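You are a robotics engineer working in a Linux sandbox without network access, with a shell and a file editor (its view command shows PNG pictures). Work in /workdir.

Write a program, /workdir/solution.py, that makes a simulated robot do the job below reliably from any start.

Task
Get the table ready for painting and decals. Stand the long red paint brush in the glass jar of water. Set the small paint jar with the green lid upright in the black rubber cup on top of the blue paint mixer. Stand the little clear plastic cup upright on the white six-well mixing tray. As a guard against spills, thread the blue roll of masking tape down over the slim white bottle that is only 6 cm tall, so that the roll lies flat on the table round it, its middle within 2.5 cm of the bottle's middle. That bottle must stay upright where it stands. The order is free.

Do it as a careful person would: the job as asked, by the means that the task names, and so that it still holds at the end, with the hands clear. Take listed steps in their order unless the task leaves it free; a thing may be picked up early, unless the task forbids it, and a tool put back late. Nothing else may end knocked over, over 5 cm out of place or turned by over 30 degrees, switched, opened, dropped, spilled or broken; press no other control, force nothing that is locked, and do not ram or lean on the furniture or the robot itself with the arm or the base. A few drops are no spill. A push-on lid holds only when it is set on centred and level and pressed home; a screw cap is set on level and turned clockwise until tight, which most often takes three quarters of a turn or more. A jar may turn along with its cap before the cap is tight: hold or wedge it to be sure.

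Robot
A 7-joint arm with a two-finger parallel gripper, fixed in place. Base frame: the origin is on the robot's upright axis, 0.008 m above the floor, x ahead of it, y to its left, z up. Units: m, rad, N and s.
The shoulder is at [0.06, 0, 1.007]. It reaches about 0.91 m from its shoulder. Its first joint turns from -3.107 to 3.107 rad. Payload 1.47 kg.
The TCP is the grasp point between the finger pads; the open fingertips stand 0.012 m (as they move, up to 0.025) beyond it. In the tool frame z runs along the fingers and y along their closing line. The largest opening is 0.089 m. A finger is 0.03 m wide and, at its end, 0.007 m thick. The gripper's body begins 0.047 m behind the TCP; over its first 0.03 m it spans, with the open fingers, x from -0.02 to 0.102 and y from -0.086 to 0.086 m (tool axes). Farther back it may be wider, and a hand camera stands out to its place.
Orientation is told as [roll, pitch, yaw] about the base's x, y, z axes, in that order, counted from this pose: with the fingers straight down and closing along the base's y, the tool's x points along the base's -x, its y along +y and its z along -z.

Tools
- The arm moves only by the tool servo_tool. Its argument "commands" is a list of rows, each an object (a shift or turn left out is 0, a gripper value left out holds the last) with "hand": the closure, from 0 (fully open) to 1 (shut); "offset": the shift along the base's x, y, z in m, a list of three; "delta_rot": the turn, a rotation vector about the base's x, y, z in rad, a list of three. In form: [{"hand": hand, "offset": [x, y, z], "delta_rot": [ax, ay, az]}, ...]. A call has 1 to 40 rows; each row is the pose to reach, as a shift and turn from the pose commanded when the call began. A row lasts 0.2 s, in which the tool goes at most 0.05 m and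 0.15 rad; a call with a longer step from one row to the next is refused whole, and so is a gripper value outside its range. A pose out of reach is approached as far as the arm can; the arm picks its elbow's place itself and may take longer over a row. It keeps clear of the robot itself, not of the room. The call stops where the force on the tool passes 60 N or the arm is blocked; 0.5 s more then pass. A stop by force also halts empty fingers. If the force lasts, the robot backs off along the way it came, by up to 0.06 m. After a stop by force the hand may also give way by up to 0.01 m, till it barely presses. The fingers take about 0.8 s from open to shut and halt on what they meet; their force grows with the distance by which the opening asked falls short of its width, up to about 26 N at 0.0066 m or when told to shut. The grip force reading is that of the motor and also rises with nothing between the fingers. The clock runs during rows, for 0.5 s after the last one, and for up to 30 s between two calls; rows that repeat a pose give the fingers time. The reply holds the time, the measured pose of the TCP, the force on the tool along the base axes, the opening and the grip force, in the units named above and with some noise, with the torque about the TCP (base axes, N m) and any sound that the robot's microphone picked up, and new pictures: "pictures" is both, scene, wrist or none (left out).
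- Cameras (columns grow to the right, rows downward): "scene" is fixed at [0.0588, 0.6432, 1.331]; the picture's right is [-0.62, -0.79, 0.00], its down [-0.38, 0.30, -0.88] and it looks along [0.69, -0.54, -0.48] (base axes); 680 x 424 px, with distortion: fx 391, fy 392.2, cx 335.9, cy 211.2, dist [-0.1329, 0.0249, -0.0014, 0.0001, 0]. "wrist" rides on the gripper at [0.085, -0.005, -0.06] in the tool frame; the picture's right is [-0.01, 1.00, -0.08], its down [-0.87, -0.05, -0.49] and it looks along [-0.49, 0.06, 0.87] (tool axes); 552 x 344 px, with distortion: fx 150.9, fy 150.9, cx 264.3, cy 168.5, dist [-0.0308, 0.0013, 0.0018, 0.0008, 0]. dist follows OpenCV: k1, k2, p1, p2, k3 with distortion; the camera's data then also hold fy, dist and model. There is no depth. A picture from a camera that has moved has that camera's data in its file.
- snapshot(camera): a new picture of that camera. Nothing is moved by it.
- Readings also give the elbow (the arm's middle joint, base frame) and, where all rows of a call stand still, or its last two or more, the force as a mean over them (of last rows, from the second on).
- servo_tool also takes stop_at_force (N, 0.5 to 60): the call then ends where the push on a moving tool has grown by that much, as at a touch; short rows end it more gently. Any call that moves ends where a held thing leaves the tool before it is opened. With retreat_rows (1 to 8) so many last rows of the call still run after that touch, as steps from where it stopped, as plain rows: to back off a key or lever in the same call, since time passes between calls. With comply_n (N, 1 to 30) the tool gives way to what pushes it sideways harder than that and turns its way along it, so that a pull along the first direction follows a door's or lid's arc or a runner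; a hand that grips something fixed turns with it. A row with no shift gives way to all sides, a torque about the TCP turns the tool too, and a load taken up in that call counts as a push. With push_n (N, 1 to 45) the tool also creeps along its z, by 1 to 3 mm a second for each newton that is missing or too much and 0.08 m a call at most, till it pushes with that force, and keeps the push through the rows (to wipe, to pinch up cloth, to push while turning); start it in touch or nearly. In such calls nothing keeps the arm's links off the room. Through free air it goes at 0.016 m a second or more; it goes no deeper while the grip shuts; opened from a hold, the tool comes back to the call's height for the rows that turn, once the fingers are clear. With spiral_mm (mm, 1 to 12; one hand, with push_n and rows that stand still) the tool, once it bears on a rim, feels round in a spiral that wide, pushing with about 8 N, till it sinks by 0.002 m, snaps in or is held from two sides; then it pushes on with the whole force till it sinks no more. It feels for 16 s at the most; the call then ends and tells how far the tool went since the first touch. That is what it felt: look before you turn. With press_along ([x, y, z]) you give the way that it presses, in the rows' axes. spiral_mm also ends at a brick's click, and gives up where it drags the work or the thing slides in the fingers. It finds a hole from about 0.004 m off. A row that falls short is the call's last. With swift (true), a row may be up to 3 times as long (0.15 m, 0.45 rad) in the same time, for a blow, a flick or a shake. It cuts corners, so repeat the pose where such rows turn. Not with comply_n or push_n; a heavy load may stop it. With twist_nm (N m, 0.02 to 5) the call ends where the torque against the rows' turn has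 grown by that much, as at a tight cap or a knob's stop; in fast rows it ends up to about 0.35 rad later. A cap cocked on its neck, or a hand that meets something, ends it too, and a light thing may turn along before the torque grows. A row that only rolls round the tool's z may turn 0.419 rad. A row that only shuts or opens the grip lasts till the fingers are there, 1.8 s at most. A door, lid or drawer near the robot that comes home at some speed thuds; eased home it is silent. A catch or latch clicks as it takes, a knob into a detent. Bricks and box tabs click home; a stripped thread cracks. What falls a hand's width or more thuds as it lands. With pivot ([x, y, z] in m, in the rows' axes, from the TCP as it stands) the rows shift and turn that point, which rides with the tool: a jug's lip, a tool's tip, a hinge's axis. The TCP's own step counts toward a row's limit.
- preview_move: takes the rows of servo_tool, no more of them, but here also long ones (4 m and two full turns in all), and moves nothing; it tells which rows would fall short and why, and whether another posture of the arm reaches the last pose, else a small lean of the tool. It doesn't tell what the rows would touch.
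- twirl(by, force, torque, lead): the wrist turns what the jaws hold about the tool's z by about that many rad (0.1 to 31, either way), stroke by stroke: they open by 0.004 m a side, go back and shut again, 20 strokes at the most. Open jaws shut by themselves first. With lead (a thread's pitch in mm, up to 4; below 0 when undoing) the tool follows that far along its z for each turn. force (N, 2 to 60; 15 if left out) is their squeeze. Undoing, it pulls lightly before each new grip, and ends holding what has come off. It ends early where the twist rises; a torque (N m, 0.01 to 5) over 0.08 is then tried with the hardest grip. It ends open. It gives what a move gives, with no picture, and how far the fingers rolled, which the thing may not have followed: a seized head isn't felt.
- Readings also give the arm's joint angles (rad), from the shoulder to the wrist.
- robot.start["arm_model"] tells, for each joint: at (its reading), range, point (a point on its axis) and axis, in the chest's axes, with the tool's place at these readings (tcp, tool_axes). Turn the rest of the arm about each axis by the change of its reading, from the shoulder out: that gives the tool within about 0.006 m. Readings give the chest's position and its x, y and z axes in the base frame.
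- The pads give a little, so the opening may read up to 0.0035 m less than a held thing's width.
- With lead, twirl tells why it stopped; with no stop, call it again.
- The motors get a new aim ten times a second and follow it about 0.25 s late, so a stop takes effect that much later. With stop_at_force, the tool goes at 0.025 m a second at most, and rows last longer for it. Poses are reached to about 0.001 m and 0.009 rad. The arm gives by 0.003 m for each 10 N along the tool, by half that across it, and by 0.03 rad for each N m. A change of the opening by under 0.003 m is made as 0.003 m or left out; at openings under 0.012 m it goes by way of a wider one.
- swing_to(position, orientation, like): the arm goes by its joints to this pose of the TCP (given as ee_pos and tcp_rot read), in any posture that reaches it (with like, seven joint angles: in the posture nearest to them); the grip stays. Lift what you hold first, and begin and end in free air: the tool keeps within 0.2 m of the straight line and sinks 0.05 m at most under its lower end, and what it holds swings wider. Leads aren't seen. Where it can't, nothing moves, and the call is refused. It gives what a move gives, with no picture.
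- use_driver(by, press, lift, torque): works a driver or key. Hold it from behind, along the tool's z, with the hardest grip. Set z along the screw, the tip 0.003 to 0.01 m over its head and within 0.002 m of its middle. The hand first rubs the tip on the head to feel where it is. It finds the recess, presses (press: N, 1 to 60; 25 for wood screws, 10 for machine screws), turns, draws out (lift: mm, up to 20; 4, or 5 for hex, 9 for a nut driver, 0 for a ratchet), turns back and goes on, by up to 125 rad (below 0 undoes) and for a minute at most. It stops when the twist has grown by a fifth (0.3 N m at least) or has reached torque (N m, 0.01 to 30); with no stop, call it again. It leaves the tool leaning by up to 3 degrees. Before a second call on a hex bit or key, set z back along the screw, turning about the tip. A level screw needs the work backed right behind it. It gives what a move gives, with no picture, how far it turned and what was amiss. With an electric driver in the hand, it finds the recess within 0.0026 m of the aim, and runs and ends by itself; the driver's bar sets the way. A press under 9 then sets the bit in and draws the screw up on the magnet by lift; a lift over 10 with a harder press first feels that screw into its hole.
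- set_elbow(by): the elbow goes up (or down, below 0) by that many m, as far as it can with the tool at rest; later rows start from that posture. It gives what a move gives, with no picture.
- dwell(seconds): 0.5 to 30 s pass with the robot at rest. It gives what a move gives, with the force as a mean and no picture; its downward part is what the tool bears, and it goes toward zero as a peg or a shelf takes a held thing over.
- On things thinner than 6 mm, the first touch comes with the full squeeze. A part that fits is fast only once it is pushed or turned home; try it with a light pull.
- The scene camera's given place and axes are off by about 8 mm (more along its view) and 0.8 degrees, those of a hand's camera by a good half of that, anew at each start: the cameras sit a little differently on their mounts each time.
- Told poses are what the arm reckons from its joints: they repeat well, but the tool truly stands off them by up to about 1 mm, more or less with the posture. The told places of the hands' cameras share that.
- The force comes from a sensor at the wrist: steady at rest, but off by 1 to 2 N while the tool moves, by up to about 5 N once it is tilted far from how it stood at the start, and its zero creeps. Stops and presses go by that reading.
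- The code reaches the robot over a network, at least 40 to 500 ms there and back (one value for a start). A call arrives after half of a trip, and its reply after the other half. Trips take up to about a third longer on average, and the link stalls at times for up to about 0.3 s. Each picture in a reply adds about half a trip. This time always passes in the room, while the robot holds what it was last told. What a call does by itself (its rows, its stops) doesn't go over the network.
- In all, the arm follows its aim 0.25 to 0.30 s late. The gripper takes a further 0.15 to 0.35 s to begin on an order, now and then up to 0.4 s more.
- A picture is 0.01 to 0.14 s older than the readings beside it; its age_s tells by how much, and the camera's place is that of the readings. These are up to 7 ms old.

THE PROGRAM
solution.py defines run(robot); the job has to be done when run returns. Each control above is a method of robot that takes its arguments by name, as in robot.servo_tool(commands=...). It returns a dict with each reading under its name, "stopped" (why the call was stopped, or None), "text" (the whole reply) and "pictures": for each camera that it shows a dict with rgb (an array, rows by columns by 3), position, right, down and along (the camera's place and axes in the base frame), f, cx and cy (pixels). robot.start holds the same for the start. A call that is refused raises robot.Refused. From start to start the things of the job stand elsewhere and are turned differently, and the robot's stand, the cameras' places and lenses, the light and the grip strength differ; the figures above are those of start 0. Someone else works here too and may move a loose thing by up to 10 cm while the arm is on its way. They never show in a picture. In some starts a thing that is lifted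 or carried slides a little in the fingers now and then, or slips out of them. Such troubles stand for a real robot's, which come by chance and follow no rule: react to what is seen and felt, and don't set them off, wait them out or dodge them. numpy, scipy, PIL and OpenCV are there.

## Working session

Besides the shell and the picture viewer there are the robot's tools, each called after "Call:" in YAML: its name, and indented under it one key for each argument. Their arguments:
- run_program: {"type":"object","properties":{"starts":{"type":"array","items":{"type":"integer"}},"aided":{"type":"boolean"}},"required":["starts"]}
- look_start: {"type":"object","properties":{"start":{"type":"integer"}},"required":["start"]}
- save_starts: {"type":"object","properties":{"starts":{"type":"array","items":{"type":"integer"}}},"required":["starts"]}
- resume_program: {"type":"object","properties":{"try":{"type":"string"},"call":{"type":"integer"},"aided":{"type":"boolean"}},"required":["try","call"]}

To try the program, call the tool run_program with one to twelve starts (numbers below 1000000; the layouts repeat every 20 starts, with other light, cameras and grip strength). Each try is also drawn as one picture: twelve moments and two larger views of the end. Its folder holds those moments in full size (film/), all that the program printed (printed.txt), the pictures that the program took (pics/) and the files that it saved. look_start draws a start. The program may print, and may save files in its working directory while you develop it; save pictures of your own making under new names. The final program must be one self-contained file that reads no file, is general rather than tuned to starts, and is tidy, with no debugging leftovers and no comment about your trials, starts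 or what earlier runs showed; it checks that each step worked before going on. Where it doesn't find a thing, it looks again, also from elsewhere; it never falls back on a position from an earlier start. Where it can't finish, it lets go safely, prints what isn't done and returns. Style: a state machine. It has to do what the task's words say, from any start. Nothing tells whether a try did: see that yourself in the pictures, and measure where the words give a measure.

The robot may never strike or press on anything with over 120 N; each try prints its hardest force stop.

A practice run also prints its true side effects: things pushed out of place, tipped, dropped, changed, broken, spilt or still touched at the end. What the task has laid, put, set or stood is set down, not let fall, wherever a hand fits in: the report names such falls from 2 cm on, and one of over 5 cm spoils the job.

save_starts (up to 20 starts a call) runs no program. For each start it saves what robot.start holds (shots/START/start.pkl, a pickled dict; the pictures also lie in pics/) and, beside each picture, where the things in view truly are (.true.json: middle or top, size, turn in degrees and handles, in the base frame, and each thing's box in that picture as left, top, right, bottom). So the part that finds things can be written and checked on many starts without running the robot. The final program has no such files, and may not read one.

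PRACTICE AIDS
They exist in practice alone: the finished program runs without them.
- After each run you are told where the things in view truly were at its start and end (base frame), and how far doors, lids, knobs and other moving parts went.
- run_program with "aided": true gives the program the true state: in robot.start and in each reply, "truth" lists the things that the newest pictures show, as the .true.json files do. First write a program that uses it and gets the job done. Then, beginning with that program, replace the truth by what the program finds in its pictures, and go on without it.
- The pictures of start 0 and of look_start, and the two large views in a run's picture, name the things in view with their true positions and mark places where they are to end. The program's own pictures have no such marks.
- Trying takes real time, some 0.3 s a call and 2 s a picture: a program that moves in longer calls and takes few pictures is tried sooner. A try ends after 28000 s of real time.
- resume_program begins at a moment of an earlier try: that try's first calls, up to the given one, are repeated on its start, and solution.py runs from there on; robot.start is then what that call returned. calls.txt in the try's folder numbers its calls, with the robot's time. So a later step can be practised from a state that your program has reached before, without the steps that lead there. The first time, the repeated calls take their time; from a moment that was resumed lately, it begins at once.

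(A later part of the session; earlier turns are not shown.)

View /workdir/view/a.png

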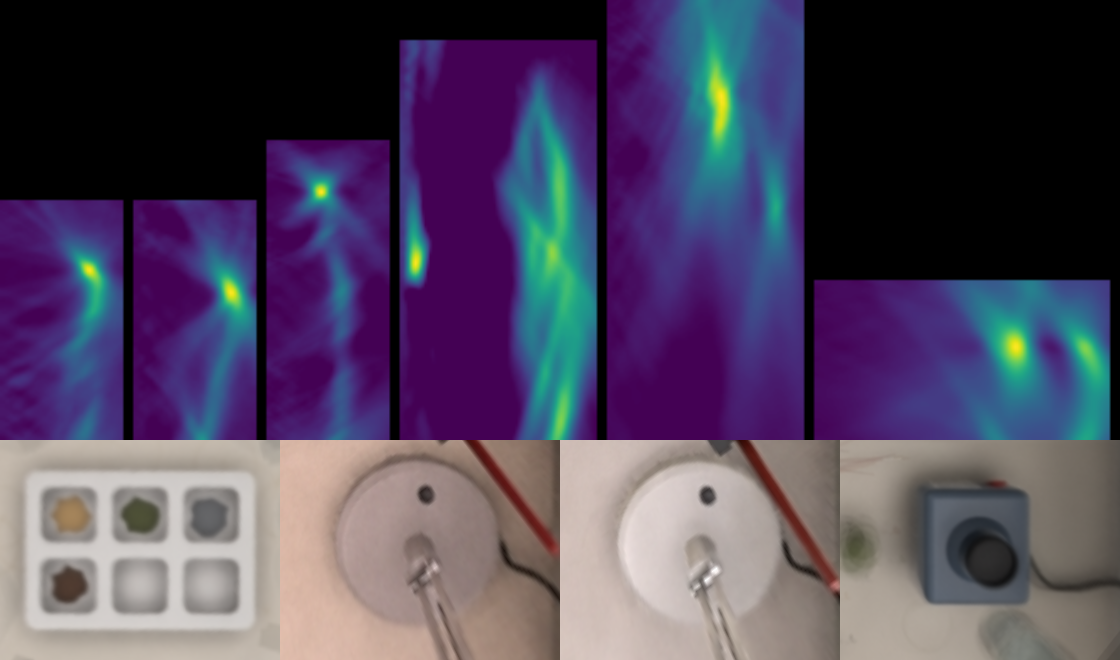

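```bash
cd /workdir; ls; ls dev; cat dev/build.py; cat dev/p_head.py dev/p_geo.py
```

```text
dev
pics
runs
shots
solution.py
start0
view
aided.py
build.py
cal.pkl
common.py
lamp0.py
motion.py
moves.py
p_cam.py
p_geo.py
p_head.py
p_photo.py
p_see.py
sol.py
t_cal.py
t_fing.py
t_geo.py
t_ov.py
import os
def build(parts):
    s=''.join(open(f'/workdir/dev/p_{p}.py').read() for p in parts if os.path.exists(f'/workdir/dev/p_{p}.py'))
    if os.path.exists('/workdir/dev/p_photo.py'): s=s.replace('#PHOTO\n',open('/workdir/dev/p_photo.py').read())
    return s
SRC=build(['head','geo','cam','see','room','arm','job'])
open('/workdir/dev/sol.py','w').write(SRC)
from functools import cached_property
from itertools import combinations

import cv2
import numpy as np
from scipy import ndimage, optimize
from scipy.spatial import cKDTree
from scipy.spatial.transform import Rotation

# ---------------------------------------------------------------- geometry

UP = np.array([0.0, 0.0, 1.0])
SHOULDER = np.array([0.06, 0.0, 1.007])
TOOL_AT_ZERO = np.diag([-1.0, 1.0, -1.0])
CAMERA_AHEAD = np.diag([1.0, -1.0, -1.0])
FULL_OPENING = 0.089


def turn(vector):
    return Rotation.from_rotvec(vector).as_matrix()


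def turn_between(old, new):
    return Rotation.from_matrix(new @ old.T).as_rotvec()


def length(vector):
    return np.linalg.norm(vector, axis=-1)


def unit(vector):
    return vector / np.maximum(length(vector), 1e-9)[..., None]


def level(angle):
    """The horizontal unit vector(s) at this angle from the base's x."""
    return np.stack([np.cos(angle), np.sin(angle), np.zeros_like(angle)], axis=-1)


def angle_of(vector):
    return np.arctan2(vector[1], vector[0])


def wrap(angle):
    return (angle + np.pi) % (2 * np.pi) - np.pi


def apart(a, b):
    """Horizontal distance."""
    return length((np.asarray(a) - b)[..., :2])


def azimuth(point):
    return angle_of(point - SHOULDER)


def at_height(point, z):
    return np.array([point[0], point[1], z])


def attitude(heading, lean=0.0, bank=0.0):
    """Tool axes with the camera's side toward heading and the fingers tipped that way by lean."""
    return turn(UP * heading) @ turn([0, -lean, 0]) @ turn([bank, 0, 0]) @ CAMERA_AHEAD


def tip_length(opening):
    """How far the fingertips stand beyond the TCP; the fingers swing on 55 mm links."""
    return np.sqrt(0.055 ** 2 - (0.0355 - (FULL_OPENING - opening) / 2) ** 2) - 0.030
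```

```bash
cd /workdir; cat dev/p_cam.py dev/p_photo.py dev/p_see.py
```

```text
def hand_parts(opening):
    """The hand as tapered blocks in the tool frame: two faces (x0, x1, y0, y1, z) for each."""
    half, tip = opening / 2, tip_length(opening)
    parts = []
    for side in (1, -1):
        faces = [(-0.015, 0.015, side * inner, side * outer, z) for inner, outer, z in (
            (half, half + 0.007, tip), (half, half + 0.013, tip - 0.036),
            (half, half + 0.036, tip - 0.058), (0.01, 0.052 + 0.75 * half, -0.065))]
        parts += zip(faces, faces[1:])
    return parts + [
        ((-0.022, 0.022, -0.04, 0.04, -0.044), (-0.04, 0.04, -0.045, 0.045, -0.15)),
        ((0.07, 0.108, -0.022, 0.022, -0.05), (0.05, 0.115, -0.022, 0.022, -0.09)),
        ((-0.065, -0.04, -0.025, 0.025, -0.085), (-0.065, -0.04, -0.025, 0.025, -0.135)),
        ((-0.04, 0.04, -0.04, 0.04, -0.15), (-0.04, 0.04, -0.04, 0.04, -0.29))]


def block_points(faces, step):
    """Points all over the surface of a tapered block."""
    first, last = np.array(faces)
    counts = [int(np.ceil(span / step)) + 1 for span in (
        max(abs(f[1] - f[0]) for f in faces), max(abs(f[3] - f[2]) for f in faces), abs(last[4] - first[4]))]
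    u, v, w = (g.ravel() for g in np.meshgrid(*[np.linspace(0, 1, n) for n in counts]))
    x0, x1, y0, y1, z = (first + np.outer(w, last - first)).T
    points = np.c_[x0 + u * (x1 - x0), y0 + v * (y1 - y0), z]
    return points[(u % 1 == 0) | (v % 1 == 0) | (w % 1 == 0)]


def tool_pose(reply):
    return np.array(reply["ee_pos"]), Rotation.from_euler("xyz", reply["tcp_rot"]).as_matrix() @ TOOL_AT_ZERO


# ---------------------------------------------------------------- pictures

def blur(image, sigma):
    return cv2.GaussianBlur(image, (0, 0), sigma)


def ramp(value, zero, one):
    return np.clip((value - zero) / (one - zero), 0, 1)


def sample(image, pixels):
    """Bilinear samples at an array of pixel places of any shape; 0 outside the image."""
    flat = pixels.reshape(-1, 2).astype(np.float32)
    padded = np.pad(flat, ((0, -len(flat) % 1024), (0, 0))).reshape(-1, 1024, 2)
    values = cv2.remap(image, padded, None, cv2.INTER_LINEAR).reshape((-1,) + image.shape[2:])
    return values[:len(flat)].reshape(pixels.shape[:-1] + image.shape[2:])


class View:
    """One picture of the wrist camera. mount corrects the camera's told place: a shift and a turn."""

    def __init__(self, reply, mount):
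        picture = reply["pictures"]["wrist"]
        self.rgb = np.ascontiguousarray(picture["rgb"], dtype=np.uint8)
        self.focal = np.array([picture["f"], picture.get("fy", picture["f"])])
        self.centre = np.array([picture["cx"], picture["cy"]])
        self.distortion = np.array(picture.get("dist", np.zeros(5)), dtype=float)
        axes = Rotation.from_matrix(np.c_[picture["right"], picture["down"], picture["along"]]).as_matrix()
        self.told = np.array(picture["position"], dtype=float), axes
        self.tcp, self.tool = tool_pose(reply)
        self.opening = reply["width"]
        self.set_mount(mount)

    def set_mount(self, mount):
        position, axes = self.told
        self.eye, self.axes = position + axes @ mount[:3], axes @ turn(mount[3:])

    def project(self, points):
        local = (points - self.eye) @ self.axes
        depth = np.maximum(local[..., 2], 1e-4)
        x, y = local[..., 0] / depth, local[..., 1] / depth
        k1, k2, p1, p2, k3 = self.distortion
        limit = 1.6 * np.sum((self.centre / self.focal) ** 2)
        shrink = np.sqrt(limit / np.maximum(x * x + y * y, limit))
        x, y = x * shrink, y * shrink
        r2 = x * x + y * y
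        gain = (1 + r2 * (k1 + r2 * (k2 + r2 * k3))) / np.maximum(shrink, 0.2)
        bent = np.stack([x * gain + 2 * p1 * x * y + p2 * (r2 + 2 * x * x),
                         y * gain + 2 * p2 * x * y + p1 * (r2 + 2 * y * y)], axis=-1)
        return bent * self.focal + self.centre

    def sights(self, pixels):
        """Unit lines of sight in the camera's own axes."""
        bent = ((np.asarray(pixels, dtype=float) - self.centre) / self.focal).reshape(-1, 1, 2)
        flat = cv2.undistortPointsIter(bent, np.eye(3), self.distortion, None, None, (cv2.TERM_CRITERIA_COUNT, 30, 0))
        return unit(np.c_[flat.reshape(-1, 2), np.ones(len(flat))])

    def on_level(self, pixels, z):
        """Where the lines of sight meet the horizontal plane at height z."""
        rays = self.sights(pixels) @ self.axes.T
        return self.eye + rays * ((z - self.eye[2]) / np.minimum(rays[:, 2], -1e-3))[:, None]

    @cached_property
    def unhidden(self):
        """1 where the picture shows the room, 0 on the robot's own hand."""
        mask = np.ones(self.rgb.shape[:2], np.uint8)
        for faces in hand_parts(self.opening)[:7]:
            pixels = self.project(block_points(faces, 0.02) @ self.tool.T + self.tcp)
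            cv2.fillConvexPoly(mask, cv2.convexHull(np.int32(np.round(pixels))), 0)
        return cv2.erode(mask, np.ones((7, 7), np.uint8), borderValue=0).astype(np.float32)

#PHOTO

# ---------------------------------------------------------------- calibration

def finger_outline(opening):
    """Points on the outline of one fingertip (tool frame), with the ways along it and out of it."""
    half, tip, run = opening / 2, tip_length(opening), np.linspace(0, 1, 8)[:, None]
    edges = (((0.015, half + 0.0066, tip - 0.005), (0.015, half + 0.0066, tip - 0.013), (0, 1, 0)),
             ((0.015, half + 0.003, tip - 0.0012), (0.015, half + 0.005, tip - 0.0012), (0, 0, 1)),
             ((0.010, half, tip), (-0.010, half, tip), (0, -1, 0)),
             ((-0.0155, half, tip - 0.006), (-0.0155, half, tip - 0.026), (0, -1, 0)))
    points = np.vstack([np.array(a) + run * np.subtract(b, a) for a, b, _ in edges])
    along = np.repeat([unit(np.subtract(b, a)) for a, b, _ in edges], len(run), axis=0)
    return points, along, np.repeat([outward for _, _, outward in edges], len(run), axis=0)


def finger_edges(views):
    """Outline points of both fingertips, where the pictures show them, and the outline's normals there."""
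    view = views[0]
    grey = blur(np.max([other.rgb.mean(axis=2) for other in views], axis=0).astype(np.float32), 0.7)
    shifts = np.mgrid[-24:25, -24:25].reshape(2, -1).T * view.focal[0] / 160
    steps = np.linspace(-3, 3, 61)
    found = []
    for side in (1, -1):
        points, along, outward = (part * (1, side, 1) for part in finger_outline(view.opening))
        pixels, ahead, outside = (view.project((points + 0.001 * way) @ view.tool.T + view.tcp)
                                  for way in (0, along, outward))
        normals = unit(ahead - pixels)[:, ::-1] * (1, -1)
        normals *= np.sign(np.sum(normals * (outside - pixels), axis=1))[:, None]

        def rise(places):
            return sample(grey, places + normals) - sample(grey, places - normals)

        pixels = pixels + shifts[np.argmax(np.sqrt(np.maximum(rise(pixels + shifts[:, None]), 0)).sum(axis=1))]
        profile = rise(pixels + steps[:, None, None] * normals)
        weight = np.maximum(profile - 0.7 * profile.max(axis=0), 1e-6)
        clear = profile.max(axis=0) > 12
        found.append((points[clear], (pixels + normals * (steps @ weight / weight.sum(axis=0))[:, None])[clear],
                      normals[clear]))
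    return [np.concatenate(part) for part in zip(*found)]


def landmarks(view):
    """Corner-like spots of a picture, found after redrawing it as if seen straight from above."""
    size, scale = 900, 300.0
    across = (np.arange(size) - size / 2) / scale
    ground = np.stack([*np.meshgrid(across, across), -np.ones((size, size))], axis=-1)
    pixels = view.project(view.eye + ground)
    grey = np.log(cv2.cvtColor(view.rgb, cv2.COLOR_RGB2GRAY) + np.float32(20))
    plan = np.uint8(np.clip(sample(128 + 170 * (grey - blur(grey, 12)), pixels), 0, 255))
    mask = cv2.erode(np.uint8(sample(view.unhidden, pixels) > 0.99), np.ones((13, 13), np.uint8))
    keys, descriptors = cv2.SIFT_create(1500, contrastThreshold=0.02).detectAndCompute(plan, mask)
    if len(keys) < 10:
        return None
    return view.sights(sample(np.float32(pixels), np.array([key.pt for key in keys]))), descriptors


def triangulate(first, second, sights_first, sights_second):
    """Points seen in both views, and by what angle their two lines of sight miss each other."""
    a, b, base = sights_first @ first.axes.T, sights_second @ second.axes.T, second.eye - first.eye
    normal = np.cross(a, b)
    square = np.maximum(np.sum(normal ** 2, axis=1), 1e-9)
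    along_a, along_b = (np.sum(np.cross(base, ray) * normal, axis=1) / square for ray in (b, a))
    points = (first.eye + a * along_a[:, None] + second.eye + b * along_b[:, None]) / 2
    return points, normal @ base / np.hypot(length(np.cross(base, a)), length(np.cross(base, b)))


def tamed(errors):
    """Errors rescaled so that outliers count for little in a sum of squares."""
    return np.sign(errors) * np.sqrt(np.log1p(errors ** 2))


WF=60
def calibrate(views):
    """The camera mount's error and the table's height from spots seen in several views, or None."""
    marked = [(view, marks) for view in views if (marks := landmarks(view))]
    pairs = []
    for (first, (sights_a, keys_a)), (second, (sights_b, keys_b)) in combinations(marked, 2):
        matches = np.array([(best.queryIdx, best.trainIdx) for best, rival in cv2.BFMatcher().knnMatch(keys_a, keys_b, k=2)
                            if best.distance < 0.75 * rival.distance])
        if len(matches) < 8 or length(first.eye - second.eye) < 0.05:
            continue
        sights_a, sights_b = sights_a[matches[:, 0]], sights_b[matches[:, 1]]
        points, miss = triangulate(first, second, sights_a, sights_b)
        good = (np.abs(miss) < 0.035) & (length(points - first.eye) < 0.7) & (points[:, 2] < first.eye[2] - 0.08)
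        if good.sum() >= 8:
            pairs.append((first, second, sights_a[good], sights_b[good]))
    count = sum(len(pair[2]) for pair in pairs)
    outline, seen, normals = finger_edges(views)
    if count < 60 or len(outline) < 48:
        return None
    outline = outline @ views[0].tool.T + views[0].tcp

    def misfit(mount):
        for view in views:
            view.set_mount(mount)
        misses = np.concatenate([triangulate(*pair)[1] for pair in pairs])
        gaps = np.sum((views[0].project(outline) - seen) * normals, axis=1)
        return np.r_[tamed(misses / 0.002) * np.sqrt(WF / count), tamed(gaps / 0.5), mount[:3] / 0.004, mount[3:] / 0.006]

    mount = optimize.least_squares(misfit, np.zeros(6), x_scale=0.005).x
    misfit(mount)
    points, miss = (np.concatenate(part) for part in zip(*[triangulate(*pair) for pair in pairs]))
    heights = points[np.abs(miss) < 0.003, 2]
    table = np.median(heights)
    for band in (0.02, 0.008, 0.004):
        table = np.median(heights[np.abs(heights - table) <= band])
    return mount, table


    @cached_property
    def tones(self):
        """Logarithmic brightness, blue-against-red and greenness, each relative to the bare table."""
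        red, green, blue = np.log(blur(self.rgb.astype(np.float32), 0.7) + 8).transpose(2, 0, 1)
        tones = np.dstack([(red + green + blue) / 3, blue - red, green - (red + blue) / 2])
        rows, columns = np.nonzero(self.unhidden[::6, ::6])
        downward = (self.sights(6 * np.c_[columns, rows]) @ self.axes[2]) < -0.5
        picks = tones[::6, ::6][rows[downward], columns[downward]]
        tones -= np.median(picks[picks[:, 0] >= np.percentile(picks[:, 0], 70)], axis=0)
        tint, drift = blur(tones[..., 1:], 1.0), 0.0
        for tolerance in (0.04, 0.02):
            weight = np.exp(-np.sum((tint - drift) ** 2, axis=2) / tolerance ** 2) * (tones[..., 0] > -0.5) * self.unhidden
            sums = cv2.resize(np.dstack([tint * weight[..., None], weight]), None, fx=0.25, fy=0.25, interpolation=cv2.INTER_AREA)
            sums = cv2.resize(blur(sums, 9), tint.shape[1::-1])
            drift = sums[..., :2] / (sums[..., 2:] + 0.02)
        tones[..., 1:] -= drift
        return tones

    @cached_property
    def edges(self):
        """Edge direction as a doubled angle: one field levelled to at most 1, one that keeps the peaks sharp."""
        tones = np.dstack([self.tones[..., 0], 1.5 * blur(self.tones[..., 1:], 0.8)])
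        dx, dy = (cv2.Scharr(tones, -1, *order, scale=1 / 32) for order in ((1, 0), (0, 1)))
        power = np.sum(dx * dx + dy * dy, axis=2)
        doubled = np.dstack([np.sum(dx * dx - dy * dy, axis=2), np.sum(2 * dx * dy, axis=2)])
        grain = np.percentile(power[tones[..., 0] > -0.3], 35)
        floor = (4 * grain + 0.006 ** 2) * np.exp(-2 * np.minimum(tones[..., 0], 0))
        return doubled / (power + floor)[..., None], doubled / ((power + floor) ** 0.7)[..., None]

# ---------------------------------------------------------------- what the things look like

def ring(radius, height, count=12):
    return radius * level(np.arange(count) * 2 * np.pi / count) + height * UP


def rectangle(x, y, half_x, half_y, height, step):
    """Points along the straight parts of a level rectangle, and the short strokes through them."""
    strokes = []
    for along, across, span, offset in ((0, 1, half_x, half_y), (1, 0, half_y, half_x)):
        for shift, side in product(np.linspace(-0.75, 0.75, max(2, round(2 * span / step))), (-1, 1)):
            point = np.array([x, y, height]) + np.eye(3)[along] * span * shift + np.eye(3)[across] * offset * side
            strokes.append((point, np.eye(3)[along] * step))
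    return strokes


class Shape:
    """A thing's edges and colours, in its own frame: origin at the middle of its foot, z up.

    rims: (radius, height, face) circles; the far half is hidden unless the eye is on that face's side
    (1 above, -1 below, 0 never hidden). walls: (radius, height, radius, height) cones, seen by their
    outline. strokes: fixed edges. paints: (colour, points). size: (radius, height) of the room it takes.
    """

    def __init__(self, name, size, paints, rims=(), walls=(), strokes=(), scales=(1.0,), yaws=(0.0,), enough=0.4):
        self.name, (self.radius, self.height), self.paints = name, size, paints
        self.rims, self.walls, self.scales, self.yaws, self.enough = rims, walls, scales, yaws, enough
        self.strokes = np.array(strokes).reshape(-1, 2, 3)

    def outline(self, eyes):
        """For each eye: edge points, and strokes along the edge that are zero where it is hidden."""
        points, strokes = ([np.broadcast_to(self.strokes[:, k], (len(eyes), len(self.strokes), 3))] for k in (0, 1))
        for radius, height, face in self.rims:
            count = 20 if radius < 0.03 else 28
            circle = np.broadcast_to(ring(radius, height, count), (len(eyes), count, 3))
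            near = np.sum((eyes[:, None, :2] - circle[..., :2]) * circle[..., :2], axis=2) > 0
            shown = near | (face == 0) | (face * (eyes[:, 2:] - (self.height if face > 0 else 0)) > 0)
            points.append(circle)
            strokes.append(np.cross(UP, circle[0]) * (2 * np.pi / count) * shown[..., None])
        for low_radius, low, high_radius, high in self.walls:
            slope, run = (high_radius - low_radius) / (high - low), np.linspace(0.1, 0.9, 5)[:, None]
            cosine = (low_radius + slope * (eyes[:, 2] - low)) / np.maximum(length(eyes[:, :2]), 1e-6)
            for side in (-1, 1):
                outward = level(angle_of(eyes.T) + side * np.arccos(np.clip(cosine, -1, 1)))[:, None]
                line = (high - low) * (slope * outward + UP)
                points.append(low_radius * outward + low * UP + run * line)
                strokes.append(np.ones_like(run) * line / len(run) * (np.abs(cosine) < 1)[:, None, None])
        return np.concatenate(points, axis=1), np.concatenate(strokes, axis=1)


WELLS = [(x, y) for x in (-0.036, 0.0, 0.036) for y in (-0.018, 0.018)]
TAPE_HOLE = 0.0375
MIXER_SEAT = 0.083
BRUSH_LENGTH = 0.168

JAR = Shape("paint jar", (0.0185, 0.044), [("green", np.vstack([ring(0.012, 0.040), ring(0.005, 0.040, 4)]))],
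            rims=[(0.0182, 0.0435, 1), (0.0168, 0.001, -1)], walls=[(0.017, 0.002, 0.017, 0.027), (0.0185, 0.032, 0.0185, 0.043)])
CUP = Shape("plastic cup", (0.02, 0.037), [("white", np.vstack([ring(0.008, 0.012, 8), ring(0.011, 0.028)]))],
            rims=[(0.0192, 0.037, 0), (0.014, 0.0, 0)], walls=[(0.014, 0.0, 0.019, 0.037)])
BOTTLE = Shape("white bottle", (0.014, 0.062), [("white", ring(0.005, 0.059, 8)), ("cream", ring(0.008, 0.03, 8))],
               rims=[(0.011, 0.0615, 1), (0.014, 0.0, -1)], walls=[(0.014, 0.002, 0.014, 0.04), (0.011, 0.05, 0.011, 0.061)])
GLASS = Shape("glass jar", (0.032, 0.082), [("teal", np.vstack([ring(0.02, 0.04), ring(0.01, 0.02, 6)]))],
              rims=[(0.032, 0.003, -1), (0.03, 0.047, 0), (0.029, 0.082, 0)], walls=[(0.032, 0.004, 0.032, 0.066)])
MIXER = Shape("paint mixer", (0.023, 0.092), [("black", ring(0.014, 0.088)), ("slate", ring(0.045, 0.058, 16))],
              rims=[(0.023, 0.092, 1), (0.023, 0.078, -1)], walls=[(0.023, 0.078, 0.023, 0.092)])
TAPE = Shape("masking tape", (0.055, 0.0245), [("blue", ring(0.048, 0.0245, 20)), ("not blue", ring(0.033, 0.0245))],
             rims=[(0.055, 0.024, 1), (0.0405, 0.0245, 1), (0.055, 0.0, -1)], scales=(0.94, 0.98, 1.02, 1.06))
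TRAY = Shape("mixing tray", (0.07, 0.01), [("white", np.array([(x, y, 0.01) for x in (-0.053, -0.018, 0.018, 0.053) for y in (-0.035, 0, 0.035)]))],
             strokes=rectangle(0, 0, 0.058, 0.04, 0.009, 0.02) + [s for x, y in WELLS for s in rectangle(x, y, 0.0142, 0.0142, 0.01, 0.02)],
             yaws=np.arange(18) * np.pi / 18)
LAMP = Shape("lamp", (0.085, 0.025), [("white", np.vstack([ring(0.07, 0.02, 20), ring(0.04, 0.02)])), ("not white", ring(0.1, 0.01, 20))],
             rims=[(0.083, 0.016, 1)])


class Thing:
    """A shape at a place: the middle of its foot, its axes and its scale."""

    def __init__(self, shape, foot, axes=np.eye(3), scale=1.0, score=0.0):
        self.shape, self.foot, self.axes, self.scale, self.score = shape, np.array(foot), axes, scale, score
        self.radius, self.height, self.axis = shape.radius * scale, shape.height * scale, axes[:, 2]
        self.middle, self.top = self.foot + self.axis * self.height / 2, self.foot + self.axis * self.height
        self.tilt = np.arccos(np.clip(self.axis[2], -1, 1))
```

```bash
cd /workdir; cat dev/common.py dev/t_ov.py dev/motion.py dev/aided.py
```

```text
import pickle, json, numpy as np, cv2
def load(s):
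    st=pickle.load(open(f'/workdir/shots/{s}/start.pkl','rb'))
    tr={}
    for c in ('wrist','scene'):
        for t in json.load(open(f'/workdir/shots/{s}/pics/000_{c}.true.json'))['things']:
            tr[t['name']]=t
    return st,tr
def save(name,rgb): cv2.imwrite('/workdir/view/'+name, rgb[:,:,::-1] if rgb.ndim==3 else rgb)
def grid(ims,n):
    ims=list(ims)
    while len(ims)%n: ims.append(np.zeros_like(ims[0]))
    return np.vstack([np.hstack(ims[i:i+n]) for i in range(0,len(ims),n)])
def things(s):
    out=[]
    for c in ('wrist','scene'):
        out+=json.load(open(f'/workdir/shots/{s}/pics/000_{c}.true.json'))['things']
    return out
def load(s):
    st=pickle.load(open(f'/workdir/shots/{s}/start.pkl','rb'))
    tr={}
    for t in things(s): tr.setdefault(t['name'],t)
    return st,tr
def proj(p,X):
    X=np.atleast_2d(X); R=np.array([p['right'],p['down'],p['along']]); c=(X-np.array(p['position']))@R.T
    x=c[:,0]/c[:,2]; y=c[:,1]/c[:,2]; k1,k2,p1,p2,k3=p['dist']; r=x*x+y*y; g=1+k1*r+k2*r*r+k3*r**3
    return np.c_[p['f']*(x*g+2*p1*x*y+p2*(r+2*x*x))+p['cx'],p['fy']*(y*g+p1*(r+2*y*y)+2*p2*x*y)+p['cy']]
def frame(tr):
    m=tr['rubber cup of the mixer']; a=np.radians(m['yaw'])
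    R=np.array([[np.cos(a),-np.sin(a),0],[np.sin(a),np.cos(a),0],[0,0,1]]); o=np.array(m['top'])-[0,0,0.083]
    return R,o
def circ(c,r,n=40):
    a=np.linspace(0,2*np.pi,n); return np.array(c)+np.c_[r*np.cos(a),r*np.sin(a),0*a]
import glob, os
def pic(path):
    p=json.load(open(path[:-4]+'.json')); p['rgb']=cv2.imread(path)[:,:,::-1].copy(); return p
def pics(run,cam='wrist'):
    return sorted(glob.glob(f'/workdir/runs/{run}/pics/*_{cam}.png'))
def run_views(run):
    """list of (log entry, picture dict) for wrist pictures, start first"""
    P=[pic(p) for p in pics(run)]
    L=[json.loads(l) for l in open(f'/workdir/runs/{run}/log.jsonl')]
    out=[];i=0
    for e in L:
        if 'wrist' not in e['cam']: continue
        for j in range(i,len(P)):
            if np.allclose(P[j]['position']+[P[j]['age_s']],e['cam']['wrist'],atol=2e-4): out.append((e,P[j])); i=j+1; break
    s=int(run.split('start')[1])
    if os.path.exists(f'/workdir/shots/{s}') and out[0][0]['t']==0: out[0][1]['rgb']=load(s)[0]['pictures']['wrist']['rgb']
    return out
RUNS=['004_start0']+[f'005_start{s}' for s in (1,2,5,7,9,11,12,13,15)]
def reply(e,p): return dict(e,pictures={'wrist':p})
NAMES={'JAR':'paint jar','CUP':'mixing cup','BOTTLE':'decal solution bottle','GLASS':'rinsing jar','MIXER':'rubber cup of the mixer','TAPE':'masking tape','TRAY':'six-well mixing tray'}
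def true_thing(sol,key,t,z0):
    c=t.get('centre',t.get('top')); z=t['foot_top_z'][0] if 'foot_top_z' in t else z0
    return sol.Thing(getattr(sol,key),[c[0],c[1],z],sol.turn(sol.UP*np.radians(t['yaw'])),t['size'][0]/.11 if key=='TAPE' else 1.)
def overlay(v,things,size=220,pad=1.5):
    th=things[0]; P,S=th.shape.outline(((v.eye-th.foot)@th.axes/th.scale)[None]); uv=v.project(th.foot+th.scale*P[0]@th.axes.T)
    c=(uv.max(0)+uv.min(0))/2; h=(uv.max(0)-uv.min(0)).max()*pad/2; k=size/(2*h)
    im=cv2.warpAffine(v.rgb,np.array([[k,0,size/2-k*c[0]],[0,k,size/2-k*c[1]]]),(size,size),flags=cv2.INTER_CUBIC); im=np.uint8(255*(im/max(im.max(),1))**.75)
    for th,col in zip(things,[(255,0,0),(0,255,0),(255,255,0)]):
        P,S=th.shape.outline(((v.eye-th.foot)@th.axes/th.scale)[None]); uv=v.project(th.foot+th.scale*P[0]@th.axes.T)
        for q in ((uv-c)*k+size/2)[np.abs(S[0]).sum(1)>0]: cv2.circle(im,(int(round(q[0])),int(round(q[1]))),1,col,-1)
    return im
import build,sol
from sol import *
from common import *
cal=pickle.load(open('cal.pkl','rb')); col={}; ims={k:[] for k in NAMES}
for r in RUNS:
    tr=load(int(r.split('start')[1]))[1]; z0=tr['masking tape']['foot_top_z'][0]
    for k,(e,p) in enumerate(run_views(r)):
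        v=View(reply(e,p),cal[r][0])
        for key,n in NAMES.items():
            c=np.array(tr[n].get('centre',tr[n].get('top')))
            if not any(t['name']==n and length(c-t.get('centre',t.get('top')))<.002 for t in e['truth']) or length(c-v.eye)>.5: continue
            th=true_thing(sol,key,tr[n],z0); ok=True
            for name,P in th.shape.paints:
                uv=v.project(th.foot+th.scale*P@th.axes.T)
                if sample(v.unhidden,uv).min()<1: ok=False; continue
                col.setdefault((key,name),[]).append(np.median(sample(v.tones,uv),0))
            if ok and r in('005_start9','005_start11','005_start5') and length(c-v.eye)<.3: ims[key].append(overlay(v,[th]))
        if 0<k<6:
            t=tr['paint brush']; d=level(np.radians(t['yaw']))
            for nm,a,b in (('handle',-.03,.03),('thin',-.08,-.065),('ferrule',.05,.065),('tip',.074,.08)):
                uv=v.project(np.array(t['centre'])+np.linspace(a,b,5)[:,None]*d)
                if sample(v.unhidden,uv).min()==1: col.setdefault(('BRUSH',nm),[]).append(np.median(sample(v.tones,uv),0))
for k,c in col.items(): print(k,len(c),*[np.round(np.percentile(np.array(c)[:,i],[3,50,97]),3).tolist() for i in range(3)])
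save('a.png',grid([ims[k][i] for k in ('GLASS','MIXER','BOTTLE','CUP') for i in np.linspace(0,len(ims[k])-1,6).astype(int)],6))
import numpy as np, cv2
from scipy.spatial.transform import Rotation as Rot

UP = np.array([0.0, 0.0, 1.0])
SHOULDER = np.array([0.06, 0.0])
TOOL_ZERO = np.diag([-1.0, 1.0, -1.0])
CAMERA_OUT = np.diag([1.0, -1.0, -1.0])
FULL_OPENING = 0.089

def turn(v): return Rot.from_rotvec(v).as_matrix()
def heading(a): return np.array([np.cos(a), np.sin(a), 0.0])
def azimuth(p): return np.arctan2(p[1] - SHOULDER[1], p[0] - SHOULDER[0])
def radius(p): return np.hypot(p[1] - SHOULDER[1], p[0] - SHOULDER[0])
def polar(a, r, z): return np.array([SHOULDER[0] + r*np.cos(a), SHOULDER[1] + r*np.sin(a), z])
def wrap(a): return (a + np.pi) % (2*np.pi) - np.pi
def attitude(direction, lean=0.0, spin=0.0):
    return turn(UP*direction) @ turn([0, -lean, 0]) @ turn(UP*spin) @ CAMERA_OUT
def tip_length(w): return np.sqrt(0.055**2 - (0.0355 - (FULL_OPENING - w)/2)**2) - 0.030

def chart(p, R):
    L = turn(-UP*azimuth(p)) @ R @ CAMERA_OUT
    ax = np.cross(UP, L[:, 2]); s = np.linalg.norm(ax)
    swing = ax * (np.arctan2(s, L[2, 2]) / s if s > 1e-9 else 0.0)
    T = turn(-swing) @ L
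    return np.r_[p, swing[:2], np.arctan2(T[1, 0], T[0, 0])]
def unchart(q):
    return q[:3], turn(UP*azimuth(q)) @ turn([q[3], q[4], 0]) @ turn(UP*q[5]) @ CAMERA_OUT

class Arm:
    def __init__(self, robot):
        self.robot = robot; self.take(robot.start); self.truth = {}; self.note(robot.start)
    def take(self, r):
        self.r = r; self.p = np.array(r['ee_pos']); self.R = Rot.from_euler('xyz', r['tcp_rot']).as_matrix() @ TOOL_ZERO
        return r
    def note(self, r):
        seen = set()
        if r.get('pictures'):
            import json
            with open('log.jsonl', 'a') as f: f.write(json.dumps({'t': r['t'], 'ee_pos': r['ee_pos'], 'tcp_rot': r['tcp_rot'], 'width': r['width'], 'truth': r.get('truth'), 'tag': getattr(self, 'tag', ''), 'cam': {c: np.array(p['position']).tolist() + [p['age_s']] for c, p in r['pictures'].items()}}) + '\n')
        for t in r.get('truth') or []:
            if t['name'] == 'paint jar' and 'paint jar' in self.truth and np.linalg.norm(np.array(t['centre']) - self.truth['paint jar']['centre']) > 0.17: continue
            if t['name'] not in seen: self.truth[t['name']] = t
            seen.add(t['name'])
    def move(self, *poses, speed=0.2, spin=0.65, opening=None, tag='', **kw):
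        q = chart(self.p, self.R); path = []; self.tag = tag
        for p, R in poses:
            g = chart(np.array(p, float), R)
            S = [unchart(q + (g - q)*t) for t in np.linspace(0, 1, 9)]
            ang = 8*max(Rot.from_matrix(b[1] @ a[1].T).magnitude() for a, b in zip(S, S[1:]))
            n = int(np.ceil(max(np.linalg.norm(g[:3] - q[:3])/(0.2*speed), ang/(0.2*spin), 1)))
            path += [unchart(q + (g - q)*(i + 1)/n) for i in range(n)]; q = g
        while path:
            part, path = path[:20], path[20:]
            rows = [{'offset': (p - self.p).tolist(), 'delta_rot': Rot.from_matrix(R @ self.R.T).as_rotvec().tolist()} for p, R in part]
            if opening is not None: rows[0]['hand'] = float(np.clip(1 - opening/FULL_OPENING, 0, 1))
            k = dict(kw)
            if path: k.pop('pictures', None)
            r = self.take(self.robot.servo_tool(commands=rows, **k))
            if r['stopped']: break
        self.note(r)
        print(f"{tag:10s} t={r['t']:.1f} err={np.round((self.p-poses[-1][0])*1000,1)} rot={Rot.from_matrix(self.R@poses[-1][1].T).magnitude():.3f} F={r['ft_force']} w={r['width']} g={r['grip_force']} q={np.round(r['joint angles'],2).tolist()}", (r['stopped'] or '')[:70], r.get('sound') or '')
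        return r
    def grip(self, w, rows=3, **kw):
        r = self.take(self.robot.servo_tool(commands=[{'hand': float(np.clip(1 - w/FULL_OPENING, 0, 1))}]*rows, **kw)); self.note(r)
        print(f"grip {w:.4f} t={r['t']:.1f} F={r['ft_force']} w={r['width']} g={r['grip_force']}", r['stopped'] or '')
        return r

def run(robot):
    a = Arm(robot); T = a.truth
    C = lambda n: np.array(T[n].get('centre', T[n].get('top')))
    z0 = T['masking tape']['foot_top_z'][0]
    at = lambda p, h: np.array([p[0], p[1], z0 + h])
    def show(n): print('   >', n, np.round(C(n) - [0, 0, z0], 4), 'tilt', T[n].get('tilt'), 'yaw', T[n].get('yaw'), 'in tool', np.round(a.R.T @ (C(n) - a.p), 4), 'tcp h', round(a.p[2] - z0, 4))
    def best(p, me):
        O = [(C(n), r) for n, r in (('paint jar', .019), ('mixing cup', .02), ('masking tape', .057), ('decal solution bottle', .014), ('rubber cup of the mixer', .07)) if n != me]
        def cost(z):
            F = [p + s*0.04*heading(z + np.pi/2) + u*heading(z) for s in (-1, 1) for u in (-.02, 0, .02)]
            return -min(0.02, min(np.linalg.norm((f - c)[:2]) - r for f in F for c, r in O)) + 0.005*abs(z - azimuth(p))
        return min(azimuth(p) + np.linspace(-1.5, 1.5, 21), key=cost)
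    az = azimuth(a.p)
    a.move((polar(az, 0.36, 1.06), attitude(az, 0.0)), tag='spin')
    am, aT = azimuth(C('rubber cup of the mixer')), azimuth(C('masking tape'))
    for z in (aT + 0.4, aT, am):
        r = a.move((polar(z, 0.38, 0.98), attitude(z, 0.75)), pictures='wrist', tag='survey')
    # brush
    p = C('paint brush'); z = azimuth(p)
    a.move((at(p, 0.12), attitude(z, 0.25)), pictures='wrist', tag='look')
    d = heading(np.radians(T['paint brush']['yaw'])); ang = np.arctan2(-d[1], -d[0])
    g = C('paint brush') - 0.031*d
    R = attitude(ang, 0)
    a.move((at(g, 0.08), R), opening=0.03, pictures='wrist', tag='hover'); show('paint brush')
    a.move((at(g, 0.035), R), tag='down')
    a.move((at(g, 0.018), R), stop_at_force=4, speed=0.01, tag='touch'); show('paint brush')
    a.move((a.p + UP*0.001, R), tag='up')
    a.grip(0.0, rows=5, pictures='wrist'); show('paint brush')
    a.move((at(g, 0.08), R), pictures='wrist', speed=0.1, tag='lift'); show('paint brush')
    J = C('rinsing jar'); z = azimuth(J) + 0.1
    R = attitude(z, np.radians(68))
    tip = np.array([-0.115, 0, 0.022])
    a.move((at(g, 0.2), a.R), (polar(z, 0.5, z0 + 0.23), R), pictures='wrist', tag='turn'); show('paint brush')
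    a.move((at(J, 0.22) - 0.07*heading(z), R), pictures='wrist', tag='look'); J = C('rinsing jar')
    a.move((at(J, 0.115) - R @ tip, R), pictures='both', tag='over'); show('paint brush')
    J = C('rinsing jar')
    a.move((at(J, 0.085) + 0.010*heading(z) - R @ tip, R), (at(J, 0.012) - 0.015*heading(z) - R @ tip, R), speed=0.08, pictures='both', tag='in'); show('paint brush')
    a.move((a.p - UP*0.008, R), stop_at_force=2, speed=0.01, pictures='wrist', tag='touch'); show('paint brush')
    a.grip(0.03, rows=5, pictures='wrist'); show('paint brush')
    a.move((a.p - a.R[:, 2]*0.06 + UP*0.02, R), (polar(z, 0.55, z0 + 0.23), attitude(z, 0.9)), pictures='wrist', opening=0.089, tag='out'); show('paint brush')
    # paint jar
    p = C('paint jar'); z = best(p, 'paint jar'); R = attitude(z, 0.3)
    a.move((at(p, 0.15), R), (at(p, 0.10), R), opening=0.06, pictures='wrist', tag='hover'); p = C('paint jar')
    a.move((at(p, 0.09), R), (at(p, 0.045) - 0.003*heading(z), R), speed=0.1, tag='down')
    a.grip(0.0, rows=5, pictures='both'); show('paint jar'); off = a.p - at(C('paint jar'), 0)
    M = C('rubber cup of the mixer')
    z2 = azimuth(M); off = turn(UP*(z2 - z)) @ off; R1, R = R, attitude(z2, 0.3)
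    a.move((at(p, 0.17), R1), (at(M, 0.125) + off - 0.05*heading(z2), R), pictures='wrist', tag='look'); show('paint jar')
    a.move((at(M, 0.115) + off, R), pictures='wrist', tag='over'); show('paint jar')
    a.move((at(M, 0.10) + off, R), tag='down')
    a.move((at(M, 0.075) + off, R), stop_at_force=2, speed=0.01, pictures='both', tag='touch'); show('paint jar'); print(T['mixer cup'])
    a.grip(0.06, rows=5, pictures='wrist'); show('paint jar')
    a.move((at(M, 0.19), R), pictures='wrist', tag='up'); show('paint jar')
    # cup
    p = C('mixing cup'); z = best(p, 'mixing cup'); R = attitude(z, 0.4)
    a.move((at(p, 0.17), R), (at(p, 0.10), R), opening=0.06, pictures='wrist', tag='hover'); p = C('mixing cup')
    a.move((at(p, 0.09), R), (at(p, 0.040) - 0.002*heading(z), R), speed=0.1, tag='down')
    for w in (0.045, 0.0415, 0.038, 0.0345): a.grip(w)
    a.move((at(p, 0.12), R), pictures='wrist', tag='lift'); show('mixing cup')
    M = C('six-well mixing tray'); z = azimuth(M); R = attitude(z, 0.4); M = M - 0.002*heading(z)
    a.move((at(M, 0.12) - 0.06*heading(z), R), pictures='wrist', tag='look')
    a.move((at(M, 0.12), R), (at(M, 0.06), R), pictures='both', tag='over'); show('mixing cup')
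    a.move((at(M, 0.04), R), stop_at_force=2, speed=0.01, pictures='wrist', tag='touch'); show('mixing cup')
    a.grip(0.06, rows=5, pictures='wrist'); show('mixing cup')
    a.move((at(M, 0.12), R), pictures='wrist', tag='up'); show('mixing cup')
    # tape
    p = C('masking tape'); z = azimuth(p); ro = T['masking tape']['size'][0]/2
    out = heading(z + np.pi/2); R = attitude(z, 0.2)
    a.move((at(p + out*ro*0.85, 0.12), R), opening=0.045, pictures='wrist', tag='hover'); p = C('masking tape')
    a.move((at(p + out*ro*0.85, 0.07), R), (at(p + out*ro*0.85, 0.032), R), speed=0.1, tag='down')
    a.grip(0.0, rows=5, pictures='both'); show('masking tape')
    M = C('decal solution bottle')
    a.move((at(a.p, 0.115), R), pictures='both', tag='lift'); show('masking tape')
    a.move((at(M + out*ro*0.85, 0.115), R), pictures='both', tag='over'); show('masking tape')
    a.move((at(M + out*(ro*0.85 + 0.005), 0.11), R), (at(M + out*(ro*0.85 + 0.005), 0.042), R), speed=0.06, tag='down')
    a.move((at(a.p, 0.025), R), stop_at_force=3, speed=0.01, pictures='both', tag='touch'); show('masking tape')
    a.grip(0.028, rows=5, pictures='wrist'); show('masking tape')
    a.move((at(a.p, 0.12), R), pictures='wrist', tag='up'); show('masking tape'); show('decal solution bottle')
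    a.move((polar(aT, 0.38, 0.98), attitude(aT, 0.75)), pictures='wrist', opening=0.089, tag='back')
```

```bash
cd /workdir/dev; sed -i 's/import combinations$/import combinations, product/' p_head.py; time python t_ov.py
```

```text
('JAR', 'green') 86 [-1.046, -0.684, -0.381] [-0.279, -0.153, -0.025] [0.078, 0.157, 0.233]
('CUP', 'white') 54 [-0.319, -0.172, -0.055] [0.03, 0.06, 0.106] [-0.025, -0.003, 0.012]
('MIXER', 'black') 109 [-1.619, -1.331, -0.94] [-0.214, 0.077, 0.148] [-0.039, 0.003, 0.214]
('MIXER', 'slate') 77 [-0.93, -0.744, -0.42] [0.251, 0.319, 0.361] [-0.049, -0.016, 0.012]
('BOTTLE', 'white') 170 [-0.537, 0.095, 0.252] [0.044, 0.076, 0.097] [-0.031, -0.009, 0.006]
('BOTTLE', 'cream') 200 [-0.646, -0.272, -0.001] [-0.124, -0.051, -0.012] [-0.008, 0.008, 0.026]
('GLASS', 'teal') 97 [-0.622, -0.4, -0.108] [0.033, 0.082, 0.116] [-0.003, 0.021, 0.039]
('TAPE', 'blue') 53 [-0.929, -0.761, -0.562] [0.567, 0.801, 1.052] [-0.177, -0.115, 0.011]
('TAPE', 'not blue') 66 [-1.053, -0.721, -0.452] [-0.305, -0.16, -0.044] [-0.006, 0.009, 0.07]
('TRAY', 'white') 42 [-0.079, 0.044, 0.191] [0.038, 0.068, 0.106] [-0.03, -0.01, 0.023]
('BRUSH', 'ferrule') 36 [-0.482, -0.258, -0.033] [-0.026, 0.013, 0.089] [-0.042, -0.004, 0.013]
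('BRUSH', 'tip') 38 [-0.909, -0.543, -0.258] [-0.448, -0.229, -0.074] [-0.129, -0.022, 0.017]
('BRUSH', 'handle') 34 [-1.004, -0.836, -0.464] [-0.762, -0.501, -0.143] [-0.462, -0.237, -0.075]
('BRUSH', 'thin') 37 [-0.845, -0.453, -0.155] [-0.442, -0.144, -0.048] [-0.2, -0.067, -0.019]
real	0m11.624s
user	0m10.312s
sys	0m1.152s
```

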